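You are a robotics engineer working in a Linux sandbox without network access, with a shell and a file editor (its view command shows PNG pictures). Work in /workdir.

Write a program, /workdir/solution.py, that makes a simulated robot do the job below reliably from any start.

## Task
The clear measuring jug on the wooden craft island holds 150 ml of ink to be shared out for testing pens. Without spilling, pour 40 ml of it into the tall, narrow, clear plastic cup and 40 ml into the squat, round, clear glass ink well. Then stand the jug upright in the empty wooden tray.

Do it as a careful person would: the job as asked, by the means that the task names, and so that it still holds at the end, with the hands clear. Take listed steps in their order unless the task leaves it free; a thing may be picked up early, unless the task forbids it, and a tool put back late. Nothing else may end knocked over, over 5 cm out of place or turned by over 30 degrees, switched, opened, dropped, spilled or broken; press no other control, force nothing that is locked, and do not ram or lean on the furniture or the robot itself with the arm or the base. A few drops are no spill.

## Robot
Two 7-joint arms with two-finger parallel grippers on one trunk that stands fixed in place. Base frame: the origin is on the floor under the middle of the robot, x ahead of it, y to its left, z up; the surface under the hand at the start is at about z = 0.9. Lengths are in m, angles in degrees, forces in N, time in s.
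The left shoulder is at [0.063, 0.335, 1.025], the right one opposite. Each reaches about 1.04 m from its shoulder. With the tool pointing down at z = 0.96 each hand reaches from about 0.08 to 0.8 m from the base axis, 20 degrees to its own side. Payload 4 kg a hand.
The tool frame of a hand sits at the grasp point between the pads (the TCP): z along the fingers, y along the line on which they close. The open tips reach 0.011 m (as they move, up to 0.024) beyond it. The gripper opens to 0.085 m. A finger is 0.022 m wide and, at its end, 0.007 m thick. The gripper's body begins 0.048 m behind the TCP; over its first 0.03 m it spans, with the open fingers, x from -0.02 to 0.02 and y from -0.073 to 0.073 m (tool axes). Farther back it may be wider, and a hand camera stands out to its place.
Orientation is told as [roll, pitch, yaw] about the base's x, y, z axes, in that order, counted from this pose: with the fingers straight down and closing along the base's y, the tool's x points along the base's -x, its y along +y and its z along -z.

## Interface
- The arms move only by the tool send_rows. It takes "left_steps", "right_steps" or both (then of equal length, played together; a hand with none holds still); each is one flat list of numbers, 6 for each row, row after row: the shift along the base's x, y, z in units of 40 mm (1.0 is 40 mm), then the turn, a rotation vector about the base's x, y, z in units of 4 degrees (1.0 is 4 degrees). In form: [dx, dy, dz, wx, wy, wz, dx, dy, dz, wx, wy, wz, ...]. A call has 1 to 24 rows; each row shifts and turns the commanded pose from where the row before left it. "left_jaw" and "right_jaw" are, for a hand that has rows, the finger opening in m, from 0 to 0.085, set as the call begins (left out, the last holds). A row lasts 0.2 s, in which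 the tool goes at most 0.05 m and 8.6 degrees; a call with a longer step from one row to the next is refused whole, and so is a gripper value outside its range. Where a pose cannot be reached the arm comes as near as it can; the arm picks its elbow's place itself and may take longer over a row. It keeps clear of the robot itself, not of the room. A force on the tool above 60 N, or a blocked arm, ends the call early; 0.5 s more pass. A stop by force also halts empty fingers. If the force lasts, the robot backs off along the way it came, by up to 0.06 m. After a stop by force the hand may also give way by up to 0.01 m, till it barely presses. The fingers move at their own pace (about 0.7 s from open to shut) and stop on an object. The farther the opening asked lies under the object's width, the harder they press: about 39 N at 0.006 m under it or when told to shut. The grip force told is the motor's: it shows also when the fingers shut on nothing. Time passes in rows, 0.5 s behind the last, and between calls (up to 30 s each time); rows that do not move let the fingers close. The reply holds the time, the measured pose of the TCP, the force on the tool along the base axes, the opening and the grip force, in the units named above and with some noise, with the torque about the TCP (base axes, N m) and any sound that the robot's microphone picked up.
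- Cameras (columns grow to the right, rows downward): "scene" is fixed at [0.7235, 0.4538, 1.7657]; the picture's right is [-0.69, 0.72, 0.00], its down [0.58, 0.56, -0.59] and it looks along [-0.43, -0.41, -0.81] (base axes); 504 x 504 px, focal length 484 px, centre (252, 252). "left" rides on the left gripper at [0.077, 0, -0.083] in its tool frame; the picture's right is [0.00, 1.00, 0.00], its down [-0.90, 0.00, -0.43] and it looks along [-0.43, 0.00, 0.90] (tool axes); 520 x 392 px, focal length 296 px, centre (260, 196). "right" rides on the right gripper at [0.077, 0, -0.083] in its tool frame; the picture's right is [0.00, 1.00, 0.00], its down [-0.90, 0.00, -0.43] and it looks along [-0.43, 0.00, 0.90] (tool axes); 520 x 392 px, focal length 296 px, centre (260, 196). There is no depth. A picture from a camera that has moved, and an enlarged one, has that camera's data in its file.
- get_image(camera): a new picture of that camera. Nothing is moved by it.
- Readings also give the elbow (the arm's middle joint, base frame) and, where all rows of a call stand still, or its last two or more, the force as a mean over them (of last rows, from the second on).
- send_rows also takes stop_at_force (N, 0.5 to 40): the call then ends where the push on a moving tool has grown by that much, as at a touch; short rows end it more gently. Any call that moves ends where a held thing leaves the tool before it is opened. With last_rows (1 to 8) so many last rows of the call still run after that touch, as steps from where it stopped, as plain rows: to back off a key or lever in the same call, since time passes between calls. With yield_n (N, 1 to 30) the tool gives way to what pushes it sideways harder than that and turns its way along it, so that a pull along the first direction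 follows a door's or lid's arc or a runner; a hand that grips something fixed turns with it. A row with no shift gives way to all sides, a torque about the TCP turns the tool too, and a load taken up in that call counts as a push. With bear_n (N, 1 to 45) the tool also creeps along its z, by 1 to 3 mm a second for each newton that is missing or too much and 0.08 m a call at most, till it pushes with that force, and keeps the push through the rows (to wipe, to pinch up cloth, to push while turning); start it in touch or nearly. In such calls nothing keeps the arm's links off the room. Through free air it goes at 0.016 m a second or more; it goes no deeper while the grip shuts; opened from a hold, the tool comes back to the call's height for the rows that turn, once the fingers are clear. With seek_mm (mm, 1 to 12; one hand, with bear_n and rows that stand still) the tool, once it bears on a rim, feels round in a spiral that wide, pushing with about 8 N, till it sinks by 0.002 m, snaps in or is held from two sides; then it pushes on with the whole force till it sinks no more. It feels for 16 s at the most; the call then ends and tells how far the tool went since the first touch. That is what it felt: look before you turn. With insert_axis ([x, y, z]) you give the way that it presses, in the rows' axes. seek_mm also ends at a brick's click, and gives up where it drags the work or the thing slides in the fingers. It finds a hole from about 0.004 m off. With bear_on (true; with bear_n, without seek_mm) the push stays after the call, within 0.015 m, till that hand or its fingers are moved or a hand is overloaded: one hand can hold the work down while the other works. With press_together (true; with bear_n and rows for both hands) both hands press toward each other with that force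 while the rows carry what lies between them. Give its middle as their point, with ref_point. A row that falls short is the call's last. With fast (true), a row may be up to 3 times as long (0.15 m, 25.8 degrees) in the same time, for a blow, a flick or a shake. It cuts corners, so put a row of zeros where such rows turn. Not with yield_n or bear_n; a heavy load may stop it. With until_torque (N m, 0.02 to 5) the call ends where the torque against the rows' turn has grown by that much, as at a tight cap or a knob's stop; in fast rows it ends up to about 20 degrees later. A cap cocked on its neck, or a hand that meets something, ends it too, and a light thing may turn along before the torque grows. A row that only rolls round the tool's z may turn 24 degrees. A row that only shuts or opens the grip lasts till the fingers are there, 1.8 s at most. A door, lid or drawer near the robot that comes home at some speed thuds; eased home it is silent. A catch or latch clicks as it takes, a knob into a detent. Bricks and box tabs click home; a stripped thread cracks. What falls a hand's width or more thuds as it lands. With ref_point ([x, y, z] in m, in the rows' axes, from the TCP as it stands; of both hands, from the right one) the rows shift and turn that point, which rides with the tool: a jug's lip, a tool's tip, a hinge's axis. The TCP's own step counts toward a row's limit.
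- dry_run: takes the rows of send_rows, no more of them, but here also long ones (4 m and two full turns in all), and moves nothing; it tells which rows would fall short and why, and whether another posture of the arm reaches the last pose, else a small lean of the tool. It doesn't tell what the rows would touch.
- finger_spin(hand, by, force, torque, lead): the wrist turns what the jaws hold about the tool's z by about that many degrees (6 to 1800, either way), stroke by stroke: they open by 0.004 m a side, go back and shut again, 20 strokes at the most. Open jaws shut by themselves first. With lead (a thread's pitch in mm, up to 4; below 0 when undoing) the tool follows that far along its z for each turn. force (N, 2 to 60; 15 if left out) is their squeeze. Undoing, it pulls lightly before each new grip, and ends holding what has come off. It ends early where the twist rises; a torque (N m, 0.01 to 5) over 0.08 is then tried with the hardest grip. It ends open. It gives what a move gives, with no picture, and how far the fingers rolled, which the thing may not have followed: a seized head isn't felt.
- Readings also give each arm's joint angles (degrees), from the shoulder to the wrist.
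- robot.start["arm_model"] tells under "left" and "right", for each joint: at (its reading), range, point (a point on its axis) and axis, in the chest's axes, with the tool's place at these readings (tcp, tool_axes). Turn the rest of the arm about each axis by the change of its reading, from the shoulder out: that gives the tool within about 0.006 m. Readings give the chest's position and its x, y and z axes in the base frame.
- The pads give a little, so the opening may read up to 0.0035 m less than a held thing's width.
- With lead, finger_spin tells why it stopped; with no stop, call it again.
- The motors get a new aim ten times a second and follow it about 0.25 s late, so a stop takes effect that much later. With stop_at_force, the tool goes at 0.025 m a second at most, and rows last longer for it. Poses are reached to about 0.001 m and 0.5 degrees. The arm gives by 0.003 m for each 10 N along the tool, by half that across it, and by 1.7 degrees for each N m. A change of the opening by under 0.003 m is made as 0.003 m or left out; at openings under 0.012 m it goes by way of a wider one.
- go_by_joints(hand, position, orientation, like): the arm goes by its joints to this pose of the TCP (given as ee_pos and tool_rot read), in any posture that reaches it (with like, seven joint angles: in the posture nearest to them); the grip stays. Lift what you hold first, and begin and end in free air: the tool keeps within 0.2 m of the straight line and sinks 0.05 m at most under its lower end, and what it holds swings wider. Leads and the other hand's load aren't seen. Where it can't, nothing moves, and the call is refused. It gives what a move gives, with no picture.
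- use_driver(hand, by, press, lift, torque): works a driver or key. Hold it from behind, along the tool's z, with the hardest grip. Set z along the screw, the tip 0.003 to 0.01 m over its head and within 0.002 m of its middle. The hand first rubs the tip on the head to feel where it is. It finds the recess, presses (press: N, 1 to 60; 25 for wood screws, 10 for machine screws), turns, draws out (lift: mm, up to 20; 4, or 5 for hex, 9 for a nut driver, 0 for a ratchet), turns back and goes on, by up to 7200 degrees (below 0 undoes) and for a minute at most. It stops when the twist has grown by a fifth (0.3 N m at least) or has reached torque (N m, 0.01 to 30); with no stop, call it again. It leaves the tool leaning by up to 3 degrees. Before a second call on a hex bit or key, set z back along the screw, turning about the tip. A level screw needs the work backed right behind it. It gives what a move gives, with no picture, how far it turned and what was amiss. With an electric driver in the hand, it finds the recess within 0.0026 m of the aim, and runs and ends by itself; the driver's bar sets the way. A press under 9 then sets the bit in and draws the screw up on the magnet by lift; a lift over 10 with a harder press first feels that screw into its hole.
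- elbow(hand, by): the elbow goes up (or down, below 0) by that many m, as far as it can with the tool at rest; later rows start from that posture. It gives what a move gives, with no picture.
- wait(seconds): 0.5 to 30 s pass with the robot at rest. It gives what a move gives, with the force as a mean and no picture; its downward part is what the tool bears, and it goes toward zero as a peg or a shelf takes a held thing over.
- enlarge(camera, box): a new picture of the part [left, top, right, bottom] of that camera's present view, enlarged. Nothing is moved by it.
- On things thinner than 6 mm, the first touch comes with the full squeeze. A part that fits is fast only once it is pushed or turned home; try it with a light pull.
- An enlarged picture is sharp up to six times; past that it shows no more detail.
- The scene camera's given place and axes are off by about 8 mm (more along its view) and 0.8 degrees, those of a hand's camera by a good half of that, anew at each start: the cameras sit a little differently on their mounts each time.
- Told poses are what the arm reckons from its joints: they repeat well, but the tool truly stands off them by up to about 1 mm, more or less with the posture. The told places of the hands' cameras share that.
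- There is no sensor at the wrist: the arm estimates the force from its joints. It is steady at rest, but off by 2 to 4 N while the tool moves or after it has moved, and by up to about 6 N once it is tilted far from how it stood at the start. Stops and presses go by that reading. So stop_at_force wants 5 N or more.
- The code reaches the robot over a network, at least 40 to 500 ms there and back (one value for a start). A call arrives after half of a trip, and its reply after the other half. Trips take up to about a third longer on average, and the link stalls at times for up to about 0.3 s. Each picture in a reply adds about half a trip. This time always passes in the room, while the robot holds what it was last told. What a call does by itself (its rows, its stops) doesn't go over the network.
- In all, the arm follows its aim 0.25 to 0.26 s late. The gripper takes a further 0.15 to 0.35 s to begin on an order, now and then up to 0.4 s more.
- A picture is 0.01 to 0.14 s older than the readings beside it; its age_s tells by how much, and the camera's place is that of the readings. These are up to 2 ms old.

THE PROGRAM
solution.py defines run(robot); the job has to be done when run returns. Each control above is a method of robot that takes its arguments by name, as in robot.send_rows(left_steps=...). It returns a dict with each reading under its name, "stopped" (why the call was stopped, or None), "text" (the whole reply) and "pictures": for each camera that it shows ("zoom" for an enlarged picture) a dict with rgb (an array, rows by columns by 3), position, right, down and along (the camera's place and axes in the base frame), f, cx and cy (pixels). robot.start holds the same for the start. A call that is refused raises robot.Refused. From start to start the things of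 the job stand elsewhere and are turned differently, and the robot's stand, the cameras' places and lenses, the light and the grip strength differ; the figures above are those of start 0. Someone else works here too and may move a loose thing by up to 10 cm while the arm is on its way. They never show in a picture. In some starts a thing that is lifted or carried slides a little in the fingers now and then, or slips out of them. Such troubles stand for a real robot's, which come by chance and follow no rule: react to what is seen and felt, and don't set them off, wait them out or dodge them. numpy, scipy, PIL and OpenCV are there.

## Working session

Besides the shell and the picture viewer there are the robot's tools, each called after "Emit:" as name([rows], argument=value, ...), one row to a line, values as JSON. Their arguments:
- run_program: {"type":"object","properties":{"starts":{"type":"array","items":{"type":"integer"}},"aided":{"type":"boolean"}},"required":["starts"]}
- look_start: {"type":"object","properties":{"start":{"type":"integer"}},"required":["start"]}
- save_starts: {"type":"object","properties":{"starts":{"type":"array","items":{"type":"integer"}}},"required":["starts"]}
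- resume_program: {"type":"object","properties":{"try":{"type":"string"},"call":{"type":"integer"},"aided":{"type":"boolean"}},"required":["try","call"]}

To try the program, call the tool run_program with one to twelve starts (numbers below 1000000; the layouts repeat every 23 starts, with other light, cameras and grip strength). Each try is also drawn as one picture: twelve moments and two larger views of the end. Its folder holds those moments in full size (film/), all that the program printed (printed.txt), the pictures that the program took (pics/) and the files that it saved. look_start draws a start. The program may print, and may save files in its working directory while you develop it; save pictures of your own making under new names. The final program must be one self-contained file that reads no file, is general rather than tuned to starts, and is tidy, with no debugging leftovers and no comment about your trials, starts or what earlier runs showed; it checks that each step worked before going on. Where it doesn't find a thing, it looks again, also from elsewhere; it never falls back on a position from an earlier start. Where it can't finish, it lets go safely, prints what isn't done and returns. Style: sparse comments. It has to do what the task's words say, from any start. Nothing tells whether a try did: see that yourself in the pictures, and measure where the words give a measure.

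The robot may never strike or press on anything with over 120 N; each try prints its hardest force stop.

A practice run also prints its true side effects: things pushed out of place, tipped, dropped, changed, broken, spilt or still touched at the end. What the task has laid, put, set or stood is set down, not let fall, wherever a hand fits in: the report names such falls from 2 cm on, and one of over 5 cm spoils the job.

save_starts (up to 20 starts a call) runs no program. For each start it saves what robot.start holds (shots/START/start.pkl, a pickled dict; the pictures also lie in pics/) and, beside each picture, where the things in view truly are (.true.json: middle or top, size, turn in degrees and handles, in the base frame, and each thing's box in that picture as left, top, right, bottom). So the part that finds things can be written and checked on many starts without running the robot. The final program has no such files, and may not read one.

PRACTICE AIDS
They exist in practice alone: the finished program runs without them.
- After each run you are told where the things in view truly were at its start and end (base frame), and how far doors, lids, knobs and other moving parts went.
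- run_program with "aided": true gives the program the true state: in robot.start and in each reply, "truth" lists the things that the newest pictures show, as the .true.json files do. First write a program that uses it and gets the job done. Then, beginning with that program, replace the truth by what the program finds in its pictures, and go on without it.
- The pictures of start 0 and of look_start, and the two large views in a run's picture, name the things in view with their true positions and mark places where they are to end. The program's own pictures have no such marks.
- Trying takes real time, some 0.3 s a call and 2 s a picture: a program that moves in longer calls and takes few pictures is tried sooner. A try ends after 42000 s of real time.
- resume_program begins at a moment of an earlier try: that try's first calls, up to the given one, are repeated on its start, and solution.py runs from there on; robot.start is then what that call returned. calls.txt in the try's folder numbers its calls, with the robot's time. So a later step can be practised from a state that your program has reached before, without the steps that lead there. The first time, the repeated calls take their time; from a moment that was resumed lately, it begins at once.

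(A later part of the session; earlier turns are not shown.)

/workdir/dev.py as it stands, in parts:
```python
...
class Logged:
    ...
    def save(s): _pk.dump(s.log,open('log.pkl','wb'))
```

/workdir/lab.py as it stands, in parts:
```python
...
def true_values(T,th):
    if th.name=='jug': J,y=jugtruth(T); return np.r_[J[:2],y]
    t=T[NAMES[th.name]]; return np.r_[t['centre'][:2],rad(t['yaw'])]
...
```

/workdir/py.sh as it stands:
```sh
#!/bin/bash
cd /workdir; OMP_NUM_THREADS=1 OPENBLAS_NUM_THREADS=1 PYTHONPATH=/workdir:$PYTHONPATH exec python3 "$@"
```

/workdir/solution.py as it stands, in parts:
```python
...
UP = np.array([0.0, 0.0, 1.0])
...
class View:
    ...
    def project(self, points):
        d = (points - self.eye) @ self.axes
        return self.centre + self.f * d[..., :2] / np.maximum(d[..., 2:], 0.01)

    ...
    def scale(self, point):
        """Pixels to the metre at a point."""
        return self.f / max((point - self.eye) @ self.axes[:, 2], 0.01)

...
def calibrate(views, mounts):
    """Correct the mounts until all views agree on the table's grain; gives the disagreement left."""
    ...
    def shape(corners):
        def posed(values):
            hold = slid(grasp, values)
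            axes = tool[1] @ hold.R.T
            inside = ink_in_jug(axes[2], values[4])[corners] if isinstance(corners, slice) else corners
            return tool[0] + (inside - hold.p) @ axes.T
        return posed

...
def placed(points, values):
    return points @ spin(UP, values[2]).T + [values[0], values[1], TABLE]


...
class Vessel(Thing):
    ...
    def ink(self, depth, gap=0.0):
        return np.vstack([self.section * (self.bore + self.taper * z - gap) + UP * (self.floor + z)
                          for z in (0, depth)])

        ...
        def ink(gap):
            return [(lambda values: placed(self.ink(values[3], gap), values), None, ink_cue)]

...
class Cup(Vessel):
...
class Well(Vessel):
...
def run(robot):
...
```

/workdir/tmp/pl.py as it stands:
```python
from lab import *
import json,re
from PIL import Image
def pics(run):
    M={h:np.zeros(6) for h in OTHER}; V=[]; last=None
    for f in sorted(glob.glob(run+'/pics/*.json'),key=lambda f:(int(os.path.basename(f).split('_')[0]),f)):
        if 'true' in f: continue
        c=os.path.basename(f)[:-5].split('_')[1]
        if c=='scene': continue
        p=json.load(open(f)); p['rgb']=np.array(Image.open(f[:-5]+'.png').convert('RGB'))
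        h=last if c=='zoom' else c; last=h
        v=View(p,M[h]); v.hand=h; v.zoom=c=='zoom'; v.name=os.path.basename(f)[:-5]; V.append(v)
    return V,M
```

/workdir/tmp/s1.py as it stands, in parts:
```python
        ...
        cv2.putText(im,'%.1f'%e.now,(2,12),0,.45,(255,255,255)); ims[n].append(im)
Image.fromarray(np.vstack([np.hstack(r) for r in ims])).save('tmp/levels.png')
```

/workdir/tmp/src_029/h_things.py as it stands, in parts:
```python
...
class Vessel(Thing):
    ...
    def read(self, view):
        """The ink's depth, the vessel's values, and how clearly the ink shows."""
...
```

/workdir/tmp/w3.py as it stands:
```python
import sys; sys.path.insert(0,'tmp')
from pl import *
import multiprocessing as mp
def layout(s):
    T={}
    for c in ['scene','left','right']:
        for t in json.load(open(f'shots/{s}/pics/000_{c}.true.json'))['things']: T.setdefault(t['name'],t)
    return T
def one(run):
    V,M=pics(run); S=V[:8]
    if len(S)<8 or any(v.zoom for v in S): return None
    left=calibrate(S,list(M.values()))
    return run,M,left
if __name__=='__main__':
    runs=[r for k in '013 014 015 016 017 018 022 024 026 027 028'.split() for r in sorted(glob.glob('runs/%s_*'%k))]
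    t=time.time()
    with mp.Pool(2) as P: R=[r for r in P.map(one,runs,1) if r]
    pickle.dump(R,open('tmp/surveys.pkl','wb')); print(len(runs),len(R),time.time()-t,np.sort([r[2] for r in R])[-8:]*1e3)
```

Emit:
run_program(starts=[5014,5017,5019,5022,5023,5024,5025,5029,5030,5034,5035,5036])

```text
start 5014: the program ran to its end; ended at 325 s after 154 calls; force stops 0; side effects: none; picture: runs/029_start5014/film.png
truly, at the start (base frame, m): measuring jug middle [0.447, 0.284, 0.972], turned 126.0 degrees; pen cup middle [0.523, 0.05, 0.942], turned 6.0 degrees; ink well middle [0.325, 0.09, 0.923], turned 130.0 degrees; finished work tray middle [0.369, -0.186, 0.917], turned -3.0 degrees; paste pump middle [0.415, -0.4, 1.044], slid to -0.0 (shut 0.0, open 0.013); ink swab middle [0.6, 0.134, 0.904], turned 90.0 degrees; swatch card middle [0.65, -0.01, 0.901], turned 0.0 degrees; paste dispenser middle [0.396, -0.4, 0.956], turned 90.0 degrees
truly, at the end (base frame, m): measuring jug middle [0.372, -0.188, 0.98], turned 149.0 degrees; pen cup middle [0.523, 0.05, 0.942], turned 6.0 degrees; ink well middle [0.325, 0.09, 0.923], turned 130.0 degrees; finished work tray middle [0.369, -0.186, 0.917], turned -3.0 degrees; paste pump middle [0.415, -0.4, 1.044], slid to -0.0 (shut 0.0, open 0.013); paste dispenser middle [0.396, -0.4, 0.956], turned 90.0 degrees; paste pot middle [0.496, -0.4, 0.923], turned 0.0 degrees; wrapping cloth middle [0.46, 0.57, 0.9], its own corners [[0.299, 0.391, 0.9], [0.639, 0.409, 0.9], [0.621, 0.749, 0.9], [0.281, 0.731, 0.9]], 100% lying open
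truly, parts that move: paste pump slides from 0 (shut) to 13 (open) mm: -0 at the start, -0 to -0 on the way, -0 at the end
The cup holds 38 ml and the ink well 39 ml.

start 5017: the program ran to its end; ended at 315 s after 141 calls; force stops 0; side effects: none; picture: runs/029_start5017/film.png
truly, at the start (base frame, m): measuring jug middle [0.452, 0.29, 0.972], turned -137.0 degrees; pen cup middle [0.424, 0.073, 0.942], turned -96.0 degrees; ink well middle [0.631, -0.134, 0.923], turned -28.0 degrees; finished work tray middle [0.53, -0.34, 0.917], turned 0.0 degrees
truly, at the end (base frame, m): measuring jug middle [0.531, -0.338, 0.98], turned 48.0 degrees; pen cup middle [0.424, 0.073, 0.942], turned -96.0 degrees; ink well middle [0.631, -0.134, 0.923], turned -28.0 degrees; finished work tray middle [0.53, -0.34, 0.917], turned 0.0 degrees; paste pump middle [0.549, -0.52, 1.044], slid to -0.0 (shut 0.0, open 0.013); paste dispenser middle [0.53, -0.52, 0.956], turned 90.0 degrees
truly, parts that move: paste pump slides from 0 (shut) to 13 (open) mm: -0 at the start, -0 to -0 on the way, -0 at the end
The cup holds 40 ml and the ink well 38 ml.

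start 5019: the program ran to its end; ended at 236 s after 113 calls; force stops 0; side effects: none; picture: runs/029_start5019/film.png
truly, at the start (base frame, m): measuring jug middle [0.571, 0.282, 0.972], turned 24.0 degrees; pen cup middle [0.453, 0.078, 0.942], turned 53.0 degrees; ink well middle [0.45, -0.01, 0.923], turned 59.0 degrees; finished work tray middle [0.544, -0.215, 0.917], turned -175.0 degrees; wrapping cloth middle [0.56, 0.57, 0.9], its own corners [[0.399, 0.391, 0.9], [0.739, 0.409, 0.9], [0.721, 0.749, 0.9], [0.381, 0.731, 0.9]], 100% lying open; paste pump middle [0.549, -0.437, 1.044], slid to -0.0 (shut 0.0, open 0.013)
truly, at the end (base frame, m): measuring jug middle [0.544, -0.216, 0.98], turned 5.0 degrees; pen cup middle [0.453, 0.078, 0.942], turned 53.0 degrees; ink well middle [0.45, -0.01, 0.923], turned 59.0 degrees; finished work tray middle [0.544, -0.215, 0.917], turned -175.0 degrees; paste pump middle [0.549, -0.437, 1.044], slid to -0.0 (shut 0.0, open 0.013); paste dispenser middle [0.53, -0.437, 0.956], turned 90.0 degrees; wrapping cloth middle [0.56, 0.57, 0.9], its own corners [[0.399, 0.391, 0.9], [0.739, 0.409, 0.9], [0.721, 0.749, 0.9], [0.381, 0.731, 0.9]], 100% lying open; paste pot middle [0.63, -0.437, 0.923], turned 0.0 degrees
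truly, parts that move: paste pump slides from 0 (shut) to 13 (open) mm: -0 at the start, -0 to -0 on the way, -0 at the end
The cup holds 40 ml and the ink well 39 ml.

start 5022: the program ran to its end; ended at 377 s after 141 calls; force stops 0; side effects: none; picture: runs/029_start5022/film.png
truly, at the start (base frame, m): measuring jug middle [0.503, 0.285, 0.972], turned 89.0 degrees; pen cup middle [0.406, 0.109, 0.942], turned 153.0 degrees; ink well middle [0.526, 0.129, 0.923], turned -138.0 degrees; finished work tray middle [0.387, -0.098, 0.917], turned 160.0 degrees; paste pump middle [0.449, -0.36, 1.044], slid to -0.0 (shut 0.0, open 0.013); paste dispenser middle [0.43, -0.36, 0.956], turned 90.0 degrees; ink swab middle [0.6, 0.134, 0.904], turned 90.0 degrees; swatch card middle [0.65, -0.01, 0.901], turned 0.0 degrees; wrapping cloth middle [0.46, 0.57, 0.9], its own corners [[0.299, 0.391, 0.9], [0.639, 0.409, 0.9], [0.621, 0.749, 0.9], [0.281, 0.731, 0.9]], 100% lying open; paste pot middle [0.53, -0.36, 0.923], turned 0.0 degrees
truly, at the end (base frame, m): measuring jug middle [0.387, -0.1, 0.98], turned -38.0 degrees; pen cup middle [0.406, 0.109, 0.942], turned 153.0 degrees; ink well middle [0.526, 0.129, 0.923], turned -138.0 degrees; finished work tray middle [0.387, -0.098, 0.917], turned 160.0 degrees; paste pump middle [0.449, -0.36, 1.044], slid to -0.0 (shut 0.0, open 0.013); paste dispenser middle [0.43, -0.36, 0.956], turned 90.0 degrees; paste pot middle [0.53, -0.36, 0.923], turned 0.0 degrees; wrapping cloth middle [0.46, 0.57, 0.9], its own corners [[0.299, 0.391, 0.9], [0.639, 0.409, 0.9], [0.621, 0.749, 0.9], [0.281, 0.731, 0.9]], 100% lying open
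truly, parts that move: paste pump slides from 0 (shut) to 13 (open) mm: -0 at the start, -0 to -0 on the way, -0 at the end; cordless iron heat dial turns from 0 (shut) to 270 (open) degrees: 0 at the start, 0 to 0 on the way, 0 at the end
The cup holds 38 ml and the ink well 38 ml.

start 5023: the program ran to its end; ended at 238 s after 115 calls; force stops 0; side effects: none; picture: runs/029_start5023/film.png
truly, at the start (base frame, m): measuring jug middle [0.587, 0.308, 0.972], turned 179.0 degrees; pen cup middle [0.575, 0.015, 0.942], turned 102.0 degrees; ink well middle [0.572, 0.152, 0.923], turned 42.0 degrees; finished work tray middle [0.543, -0.213, 0.917], turned 168.0 degrees; paste pump middle [0.498, -0.4, 1.044], slid to -0.0 (shut 0.0, open 0.013); wrapping cloth middle [0.56, 0.57, 0.9], its own corners [[0.399, 0.391, 0.9], [0.739, 0.409, 0.9], [0.721, 0.749, 0.9], [0.381, 0.731, 0.9]], 100% lying open; paste dispenser middle [0.479, -0.4, 0.956], turned 90.0 degrees
truly, at the end (base frame, m): measuring jug middle [0.54, -0.212, 0.98], turned 179.0 degrees; pen cup middle [0.575, 0.015, 0.942], turned 102.0 degrees; ink well middle [0.572, 0.152, 0.923], turned 42.0 degrees; finished work tray middle [0.543, -0.213, 0.917], turned 168.0 degrees; paste pump middle [0.498, -0.4, 1.044], slid to -0.0 (shut 0.0, open 0.013); paste dispenser middle [0.479, -0.4, 0.956], turned 90.0 degrees; paste pot middle [0.579, -0.4, 0.923], turned 0.0 degrees; wrapping cloth middle [0.56, 0.57, 0.9], its own corners [[0.399, 0.391, 0.9], [0.739, 0.409, 0.9], [0.721, 0.749, 0.9], [0.381, 0.731, 0.9]], 100% lying open
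truly, parts that move: paste pump slides from 0 (shut) to 13 (open) mm: -0 at the start, -0 to -0 on the way, -0 at the end
The cup holds 39 ml and the ink well 38 ml.

start 5024: the program ran to its end; ended at 375 s after 163 calls; force stops 0; side effects: none; picture: runs/029_start5024/film.png
truly, at the start (base frame, m): measuring jug middle [0.413, 0.205, 0.972], turned -78.0 degrees; pen cup middle [0.486, -0.152, 0.942], turned 167.0 degrees; ink well middle [0.343, -0.081, 0.923], turned 93.0 degrees; finished work tray middle [0.43, -0.305, 0.917], turned 0.0 degrees; paste pump middle [0.449, -0.485, 1.044], slid to -0.0 (shut 0.0, open 0.013); ink swab middle [0.6, 0.084, 0.904], turned 90.0 degrees; paste dispenser middle [0.43, -0.485, 0.956], turned 90.0 degrees; swatch card middle [0.65, -0.06, 0.901], turned 0.0 degrees; paste pot middle [0.53, -0.485, 0.923], turned 0.0 degrees; book plate stamp middle [0.75, 0.11, 0.937], turned 90.0 degrees; art eraser middle [0.78, -0.02, 0.906], turned 70.0 degrees; blue ink pad middle [0.75, 0.23, 0.907], turned 90.0 degrees
truly, at the end (base frame, m): measuring jug middle [0.432, -0.317, 0.98], turned 78.0 degrees; pen cup middle [0.486, -0.152, 0.942], turned 167.0 degrees; ink well middle [0.343, -0.081, 0.923], turned 93.0 degrees; finished work tray middle [0.43, -0.305, 0.917], turned 0.0 degrees; paste pump middle [0.449, -0.485, 1.044], slid to -0.0 (shut 0.0, open 0.013); paste dispenser middle [0.43, -0.485, 0.956], turned 90.0 degrees; wrapping cloth middle [0.46, 0.52, 0.9], its own corners [[0.299, 0.341, 0.9], [0.639, 0.359, 0.9], [0.621, 0.699, 0.9], [0.281, 0.681, 0.9]], 100% lying open; paste pot middle [0.53, -0.485, 0.923], turned 0.0 degrees
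truly, parts that move: paste pump slides from 0 (shut) to 13 (open) mm: -0 at the start, -0 to -0 on the way, -0 at the end; cordless iron heat dial turns from 0 (shut) to 270 (open) degrees: 0 at the start, 0 to 0 on the way, 0 at the end
Planning anew: the jug is 0.003 m from where it was.
The cup holds 42 ml and the ink well 39 ml.

start 5025: the program ran to its end; ended at 552 s after 219 calls; force stops 0; side effects: none; picture: runs/029_start5025/film.png
truly, at the start (base frame, m): measuring jug middle [0.449, 0.201, 0.972], turned -150.0 degrees; pen cup middle [0.288, -0.033, 0.942], turned 144.0 degrees; ink well middle [0.453, -0.056, 0.923], turned -21.0 degrees; finished work tray middle [0.465, -0.261, 0.917], turned 7.0 degrees; paste pump middle [0.386, -0.45, 1.044], slid to -0.0 (shut 0.0, open 0.013); paste dispenser middle [0.367, -0.45, 0.956], turned 90.0 degrees; ink swab middle [0.6, 0.084, 0.904], turned 90.0 degrees; paste pot middle [0.467, -0.45, 0.923], turned 0.0 degrees; swatch card middle [0.65, -0.06, 0.901], turned 0.0 degrees
truly, at the end (base frame, m): measuring jug middle [0.461, -0.265, 0.98], turned -1.0 degrees; pen cup middle [0.288, -0.033, 0.942], turned 144.0 degrees; ink well middle [0.453, -0.056, 0.923], turned -21.0 degrees; finished work tray middle [0.465, -0.261, 0.917], turned 7.0 degrees; paste pump middle [0.386, -0.45, 1.044], slid to -0.0 (shut 0.0, open 0.013); paste dispenser middle [0.367, -0.45, 0.956], turned 90.0 degrees; paste pot middle [0.467, -0.45, 0.923], turned 0.0 degrees; wrapping cloth middle [0.46, 0.52, 0.9], its own corners [[0.299, 0.341, 0.9], [0.639, 0.359, 0.9], [0.621, 0.699, 0.9], [0.281, 0.681, 0.9]], 100% lying open
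truly, parts that move: paste pump slides from 0 (shut) to 13 (open) mm: -0 at the start, -0 to -0 on the way, -0 at the end
Planning anew: the ink well cannot be watched there.
Planning anew: the ink well cannot be watched there.
Planning anew: the ink well cannot be watched there.
Planning anew: the jug is 0.002 m from where it was.
The cup holds 40 ml and the ink well 40 ml.

start 5029: the program ran to its end; ended at 261 s after 122 calls; force stops 0; side effects: none; picture: runs/029_start5029/film.png
truly, at the start (base frame, m): measuring jug middle [0.418, 0.211, 0.972], turned 11.0 degrees; pen cup middle [0.477, 0.092, 0.942], turned -108.0 degrees; ink well middle [0.596, -0.061, 0.923], turned 143.0 degrees; finished work tray middle [0.401, -0.236, 0.917], turned -100.0 degrees; paste pump middle [0.476, -0.45, 1.044], slid to -0.0 (shut 0.0, open 0.013); paste dispenser middle [0.457, -0.45, 0.956], turned 90.0 degrees; ink swab middle [0.65, 0.084, 0.904], turned 90.0 degrees
truly, at the end (base frame, m): measuring jug middle [0.403, -0.24, 0.98], turned 27.0 degrees; pen cup middle [0.477, 0.092, 0.942], turned -108.0 degrees; ink well middle [0.596, -0.061, 0.923], turned 143.0 degrees; finished work tray middle [0.401, -0.236, 0.917], turned -100.0 degrees; paste pump middle [0.476, -0.45, 1.044], slid to -0.0 (shut 0.0, open 0.013); paste dispenser middle [0.457, -0.45, 0.956], turned 90.0 degrees; paste pot middle [0.557, -0.45, 0.923], turned 0.0 degrees; wrapping cloth middle [0.51, 0.52, 0.9], its own corners [[0.349, 0.341, 0.9], [0.689, 0.359, 0.9], [0.671, 0.699, 0.9], [0.331, 0.681, 0.9]], 100% lying open
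truly, parts that move: paste pump slides from 0 (shut) to 13 (open) mm: -0 at the start, -0 to -0 on the way, -0 at the end
Planning anew: the jug has slid in the fingers.
The cup holds 39 ml and the ink well 39 ml.

start 5030: the program ran to its end; ended at 418 s after 170 calls; force stops 0; side effects: none; picture: runs/029_start5030/film.png
truly, at the start (base frame, m): measuring jug middle [0.492, 0.275, 0.972], turned -97.0 degrees; pen cup middle [0.275, 0.001, 0.942], turned 70.0 degrees; ink well middle [0.368, 0.105, 0.923], turned 100.0 degrees; finished work tray middle [0.369, -0.22, 0.917], turned 0.0 degrees; paste dispenser middle [0.369, -0.4, 0.956], turned 90.0 degrees; ink swab middle [0.6, 0.134, 0.904], turned 90.0 degrees; swatch card middle [0.65, -0.01, 0.901], turned 0.0 degrees; paste pot middle [0.469, -0.4, 0.923], turned 0.0 degrees
truly, at the end (base frame, m): measuring jug middle [0.371, -0.221, 0.98], turned -18.0 degrees; pen cup middle [0.275, 0.001, 0.942], turned 70.0 degrees; ink well middle [0.368, 0.105, 0.923], turned 100.0 degrees; finished work tray middle [0.369, -0.22, 0.917], turned 0.0 degrees; paste pump middle [0.388, -0.4, 1.044], slid to -0.0 (shut 0.0, open 0.013); paste dispenser middle [0.369, -0.4, 0.956], turned 90.0 degrees; paste pot middle [0.469, -0.4, 0.923], turned 0.0 degrees; wrapping cloth middle [0.46, 0.57, 0.9], its own corners [[0.299, 0.391, 0.9], [0.639, 0.409, 0.9], [0.621, 0.749, 0.9], [0.281, 0.731, 0.9]], 100% lying open
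truly, parts that move: paste pump slides from 0 (shut) to 13 (open) mm: -0 at the start, -0 to -0 on the way, -0 at the end
Planning anew: the jug is 0.002 m from where it was.
The cup holds 40 ml and the ink well 38 ml.

start 5034: the program ran to its end; ended at 350 s after 143 calls; force stops 0; side effects: none; picture: runs/029_start5034/film.png
truly, at the start (base frame, m): measuring jug middle [0.399, 0.254, 0.972], turned 109.0 degrees; pen cup middle [0.35, 0.045, 0.942], turned -149.0 degrees; ink well middle [0.435, 0.034, 0.923], turned -28.0 degrees; finished work tray middle [0.415, -0.17, 0.917], turned 0.0 degrees; paste pump middle [0.434, -0.35, 1.044], slid to -0.0 (shut 0.0, open 0.013); paste dispenser middle [0.415, -0.35, 0.956], turned 90.0 degrees; paste pot middle [0.515, -0.35, 0.923], turned 0.0 degrees; ink swab middle [0.65, 0.184, 0.904], turned 90.0 degrees
truly, at the end (base frame, m): measuring jug middle [0.42, -0.171, 0.98], turned -5.0 degrees; pen cup middle [0.35, 0.045, 0.942], turned -149.0 degrees; ink well middle [0.435, 0.034, 0.923], turned -28.0 degrees; finished work tray middle [0.415, -0.17, 0.917], turned 0.0 degrees; paste pump middle [0.434, -0.35, 1.044], slid to -0.0 (shut 0.0, open 0.013); paste dispenser middle [0.415, -0.35, 0.956], turned 90.0 degrees; paste pot middle [0.515, -0.35, 0.923], turned 0.0 degrees; wrapping cloth middle [0.51, 0.62, 0.9], its own corners [[0.349, 0.441, 0.9], [0.689, 0.459, 0.9], [0.671, 0.799, 0.9], [0.331, 0.781, 0.9]], 100% lying open
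truly, parts that move: paste pump slides from 0 (shut) to 13 (open) mm: -0 at the start, -0 to -0 on the way, -0 at the end
Planning anew: the way to the jug was not free.
The cup holds 40 ml and the ink well 39 ml.

start 5035: the program ran to its end; ended at 264 s after 130 calls; force stops 0; side effects: none; picture: runs/029_start5035/film.png
truly, at the start (base frame, m): measuring jug middle [0.401, 0.13, 0.972], turned 163.0 degrees; pen cup middle [0.569, 0.058, 0.942], turned -158.0 degrees; ink well middle [0.569, -0.067, 0.923], turned 53.0 degrees; finished work tray middle [0.417, -0.285, 0.917], turned -175.0 degrees; paste pump middle [0.45, -0.45, 1.044], slid to -0.0 (shut 0.0, open 0.013); paste dispenser middle [0.431, -0.45, 0.956], turned 90.0 degrees; ink swab middle [0.65, 0.084, 0.904], turned 90.0 degrees; paste pot middle [0.531, -0.45, 0.923], turned 0.0 degrees
truly, at the end (base frame, m): measuring jug middle [0.424, -0.287, 0.98], turned 163.0 degrees; pen cup middle [0.569, 0.058, 0.942], turned -159.0 degrees; ink well middle [0.569, -0.067, 0.923], turned 53.0 degrees; finished work tray middle [0.417, -0.285, 0.917], turned -175.0 degrees; paste pump middle [0.45, -0.45, 1.044], slid to -0.0 (shut 0.0, open 0.013); paste dispenser middle [0.431, -0.45, 0.956], turned 90.0 degrees; paste pot middle [0.531, -0.45, 0.923], turned 0.0 degrees; wrapping cloth middle [0.51, 0.52, 0.9], its own corners [[0.349, 0.341, 0.9], [0.689, 0.359, 0.9], [0.671, 0.699, 0.9], [0.331, 0.681, 0.9]], 100% lying open
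truly, parts that move: paste pump slides from 0 (shut) to 13 (open) mm: -0 at the start, -0 to -0 on the way, -0 at the end; cordless iron heat dial turns from 0 (shut) to 270 (open) degrees: 0 at the start, 0 to 0 on the way, 0 at the end
Planning anew: the tray is 0.002 m from where it was.
The cup holds 40 ml and the ink well 40 ml.

start 5036: the program ran to its end; ended at 471 s after 166 calls; force stops 0; side effects: none; picture: runs/029_start5036/film.png
truly, at the start (base frame, m): measuring jug middle [0.472, 0.193, 0.972], turned -107.0 degrees; pen cup middle [0.292, 0.084, 0.942], turned -178.0 degrees; ink well middle [0.455, 0.017, 0.923], turned 165.0 degrees; finished work tray middle [0.418, -0.231, 0.917], turned -111.0 degrees; ink swab middle [0.6, 0.134, 0.904], turned 90.0 degrees; paste dispenser middle [0.43, -0.446, 0.956], turned 90.0 degrees; swatch card middle [0.65, -0.01, 0.901], turned 0.0 degrees
truly, at the end (base frame, m): measuring jug middle [0.407, -0.229, 0.98], turned -20.0 degrees; pen cup middle [0.292, 0.084, 0.942], turned -178.0 degrees; ink well middle [0.455, 0.017, 0.923], turned 165.0 degrees; finished work tray middle [0.418, -0.231, 0.917], turned -111.0 degrees; paste pump middle [0.449, -0.446, 1.044], slid to -0.0 (shut 0.0, open 0.013); paste dispenser middle [0.43, -0.446, 0.956], turned 90.0 degrees; paste pot middle [0.53, -0.446, 0.923], turned 0.0 degrees; wrapping cloth middle [0.46, 0.57, 0.9], its own corners [[0.299, 0.391, 0.9], [0.639, 0.409, 0.9], [0.621, 0.749, 0.9], [0.281, 0.731, 0.9]], 100% lying open
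truly, parts that move: paste pump slides from 0 (shut) to 13 (open) mm: -0 at the start, -0 to -0 on the way, -0 at the end
Planning anew: the jug is 0.001 m from where it was.
The cup holds 39 ml and the ink well 39 ml.
```

```bash
cd /workdir; cat > tmp/w8.py <<'EOF'
import sys; sys.path.insert(0,'tmp')
from pl import *
from w3 import layout
import multiprocessing as mp
def one(run):
    V,M=pics(run); calibrate(V[:8],list(M.values())); T=layout(int(run.split('start')[1])%23)
    calls=[l.split()[-1] for l in open(run+'/calls.txt') if l.strip()]
    after=[calls[i-1]=='wait' for i,c in enumerate(calls) if c=='enlarge']; Z=[v for v in V if v.zoom]; assert len(Z)==len(after)
    Z=[v for v,a in zip(Z,after) if a]; out=[]; VS=[Cup(),Well()]
    for c in VS: c.values=true_values(T,c)
    def off(v,c): return np.linalg.norm(v.project(c.place+.5*c.height*UP)-np.array(v.rgb.shape[1::-1])/2)
    for c in VS:
        v=[v for v in Z if min(VS,key=lambda k:off(v,k)) is c][-1]
        d=np.linspace(0,.06,601); vol=1e6*c.area*(c.bore+c.taper*d/2)**2*d
        P=placed(c.ink(d[np.searchsorted(vol,40)]+.0017),c.values); u=v.project(P[len(P)//2:]); u0=v.project(P[:len(P)//2])
        m=v.project(c.place+.02*UP); s=v.scale(c.place)*.045; W=230; k=W/(2*s)
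        im=cv2.warpAffine(v.rgb,np.array([[k,0,W/2-k*m[0]],[0,k,W/2-k*m[1]]]),(W,W),flags=cv2.INTER_AREA)
        for U,col in ((u,(0,255,0)),(u0,(255,255,0))):
            for p in U[::max(1,len(U)//8)]: cv2.circle(im,tuple(((p-m)*k+W/2).round().astype(int).tolist()),2,col,-1)
        cv2.putText(im,run[-4:],(2,14),0,.5,(255,255,255)); out.append(im)
    return out
if __name__=='__main__':
    runs=sorted(glob.glob('runs/%s_*'%sys.argv[1]))
    with mp.Pool(2) as P: O=P.map(one,runs,1)
    Image.fromarray(np.vstack([np.hstack([o[n] for o in O[i:i+6]]) for n in (0,1) for i in (0,6)])).save('tmp/levels.png')
    E=[]
    for r in runs:
        im=np.array(Image.open(r+'/film.png').convert('RGB'))[600:1000,120:520].copy(); cv2.putText(im,r[-4:],(2,16),0,.6,(255,255,255),2); E.append(im)
    Image.fromarray(np.vstack([np.hstack(E[i:i+4]) for i in (0,4,8)])).save('tmp/ends.png')
EOF
./py.sh tmp/w8.py 029; ls runs/029_start5014/film; diff solution.py runs/029_start5014/solution.py && echo "solution.py is the file that ran"
```

```text
00_0s.png
01_26s.png
02_50s.png
03_74s.png
04_94s.png
05_117s.png
06_137s.png
07_164s.png
08_197s.png
09_234s.png
10_279s.png
11_325s.png
solution.py is the file that ran
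```

View /workdir/tmp/levels.png

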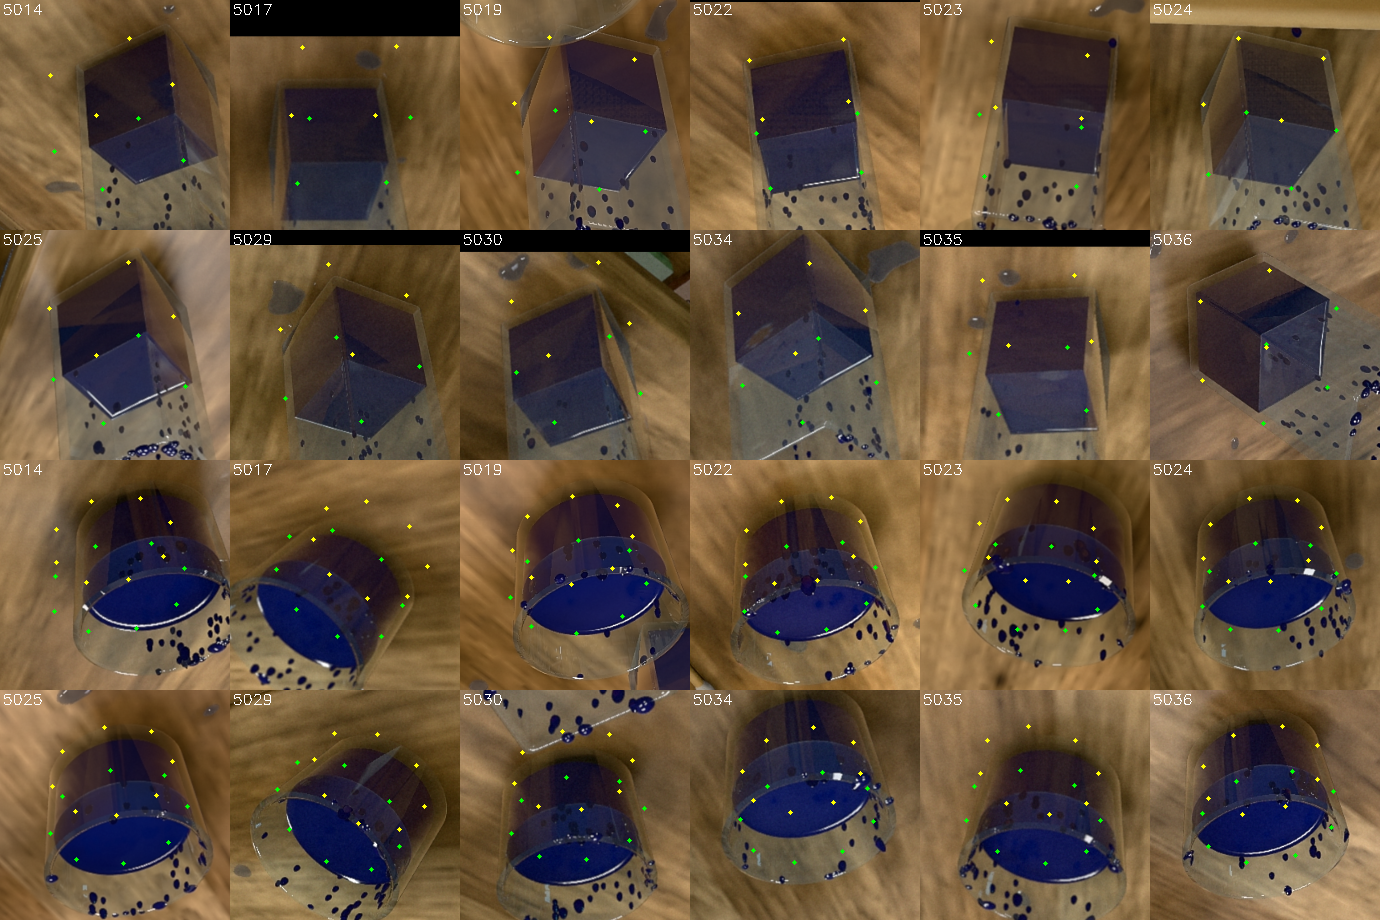

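View /workdir/tmp/ends.png

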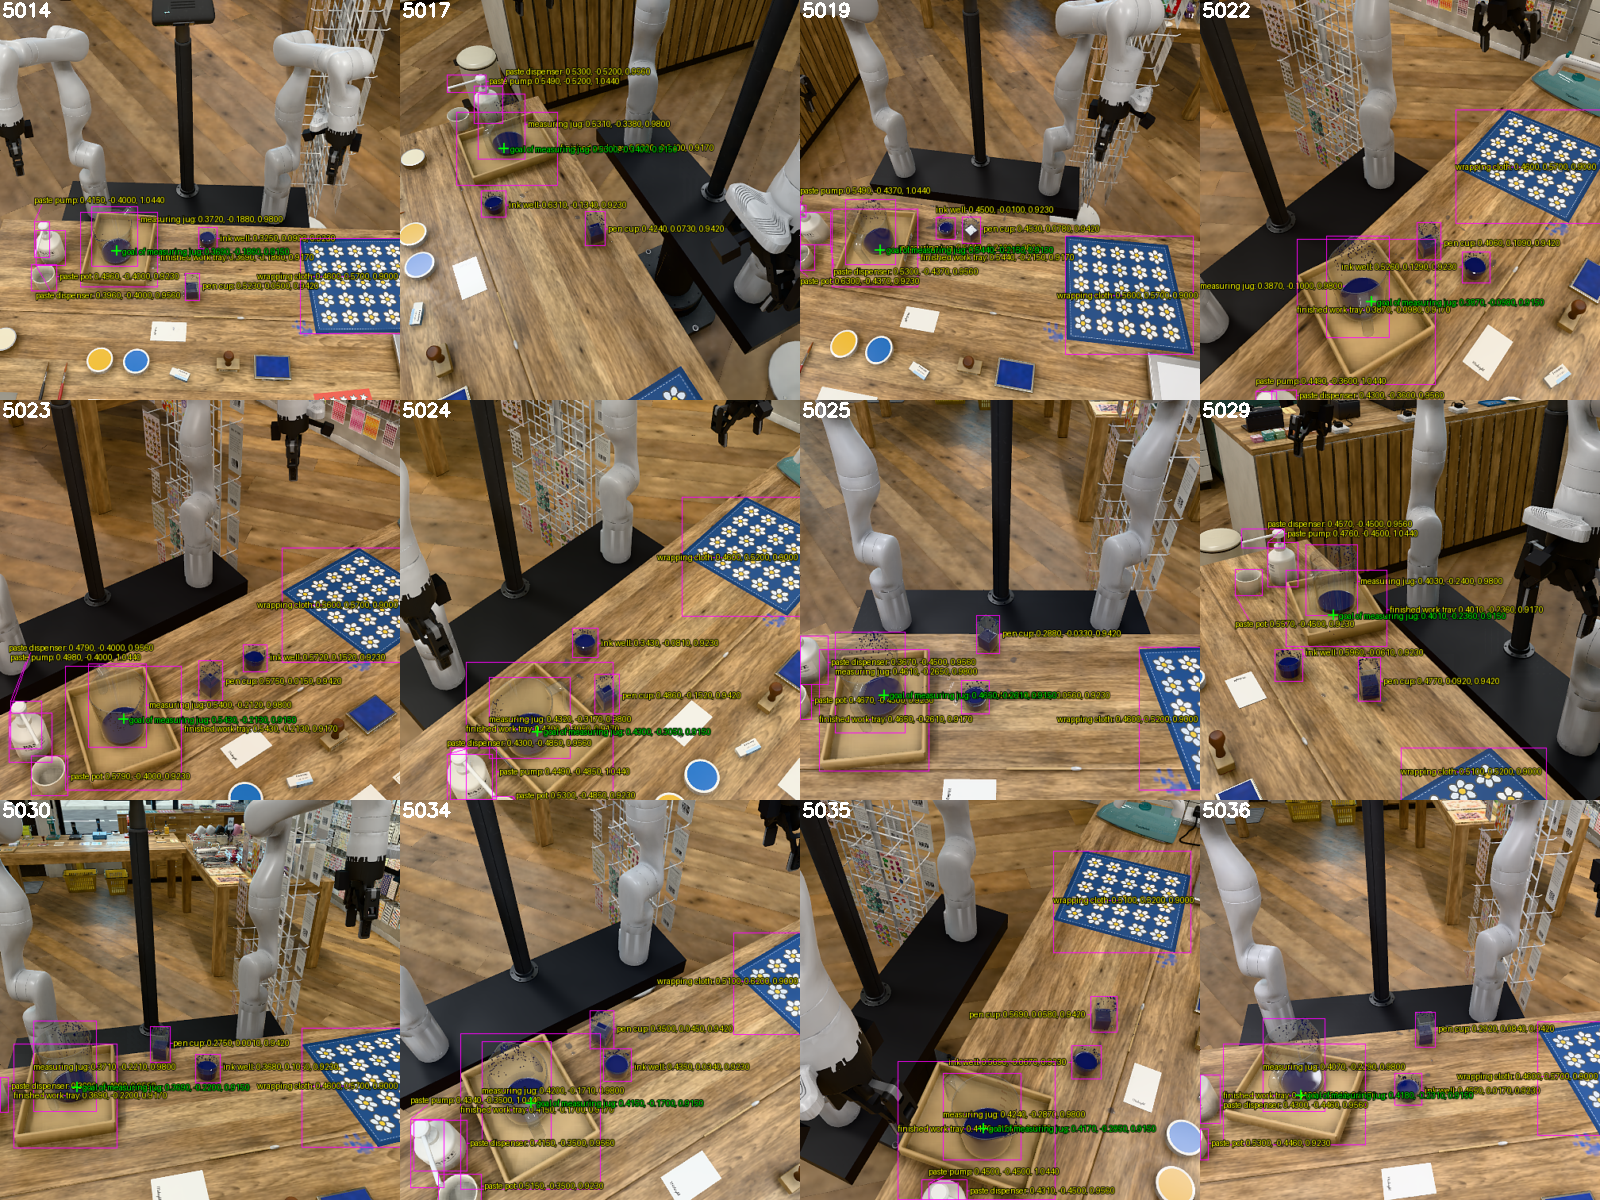

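```bash
cd /workdir && python3 - <<'EOF'
p='tmp/pl.py'; s=open(p).read()
s=s.replace("V=[]; last=None","V=[]; last={}")
s=s.replace("h=last if c=='zoom' else c; last=h","h=min(last,key=lambda k:np.linalg.norm(np.subtract(last[k],p['position']))) if c=='zoom' else c; last[h]=p['position']")
open(p,'w').write(s)
EOF
./py.sh tmp/w8.py 029
```

```text
(no output)
```

View /workdir/tmp/levels.png

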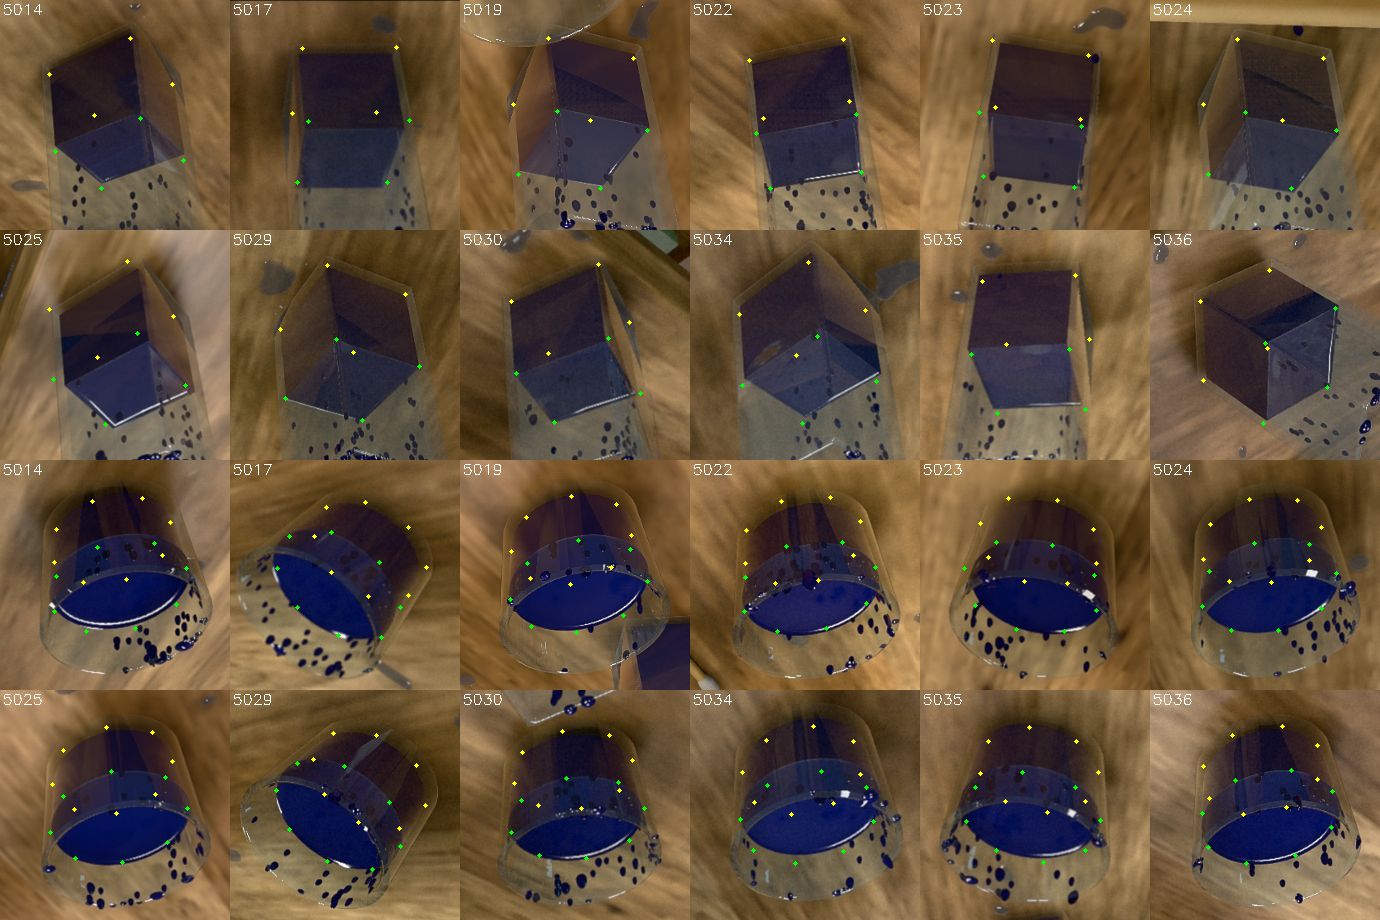

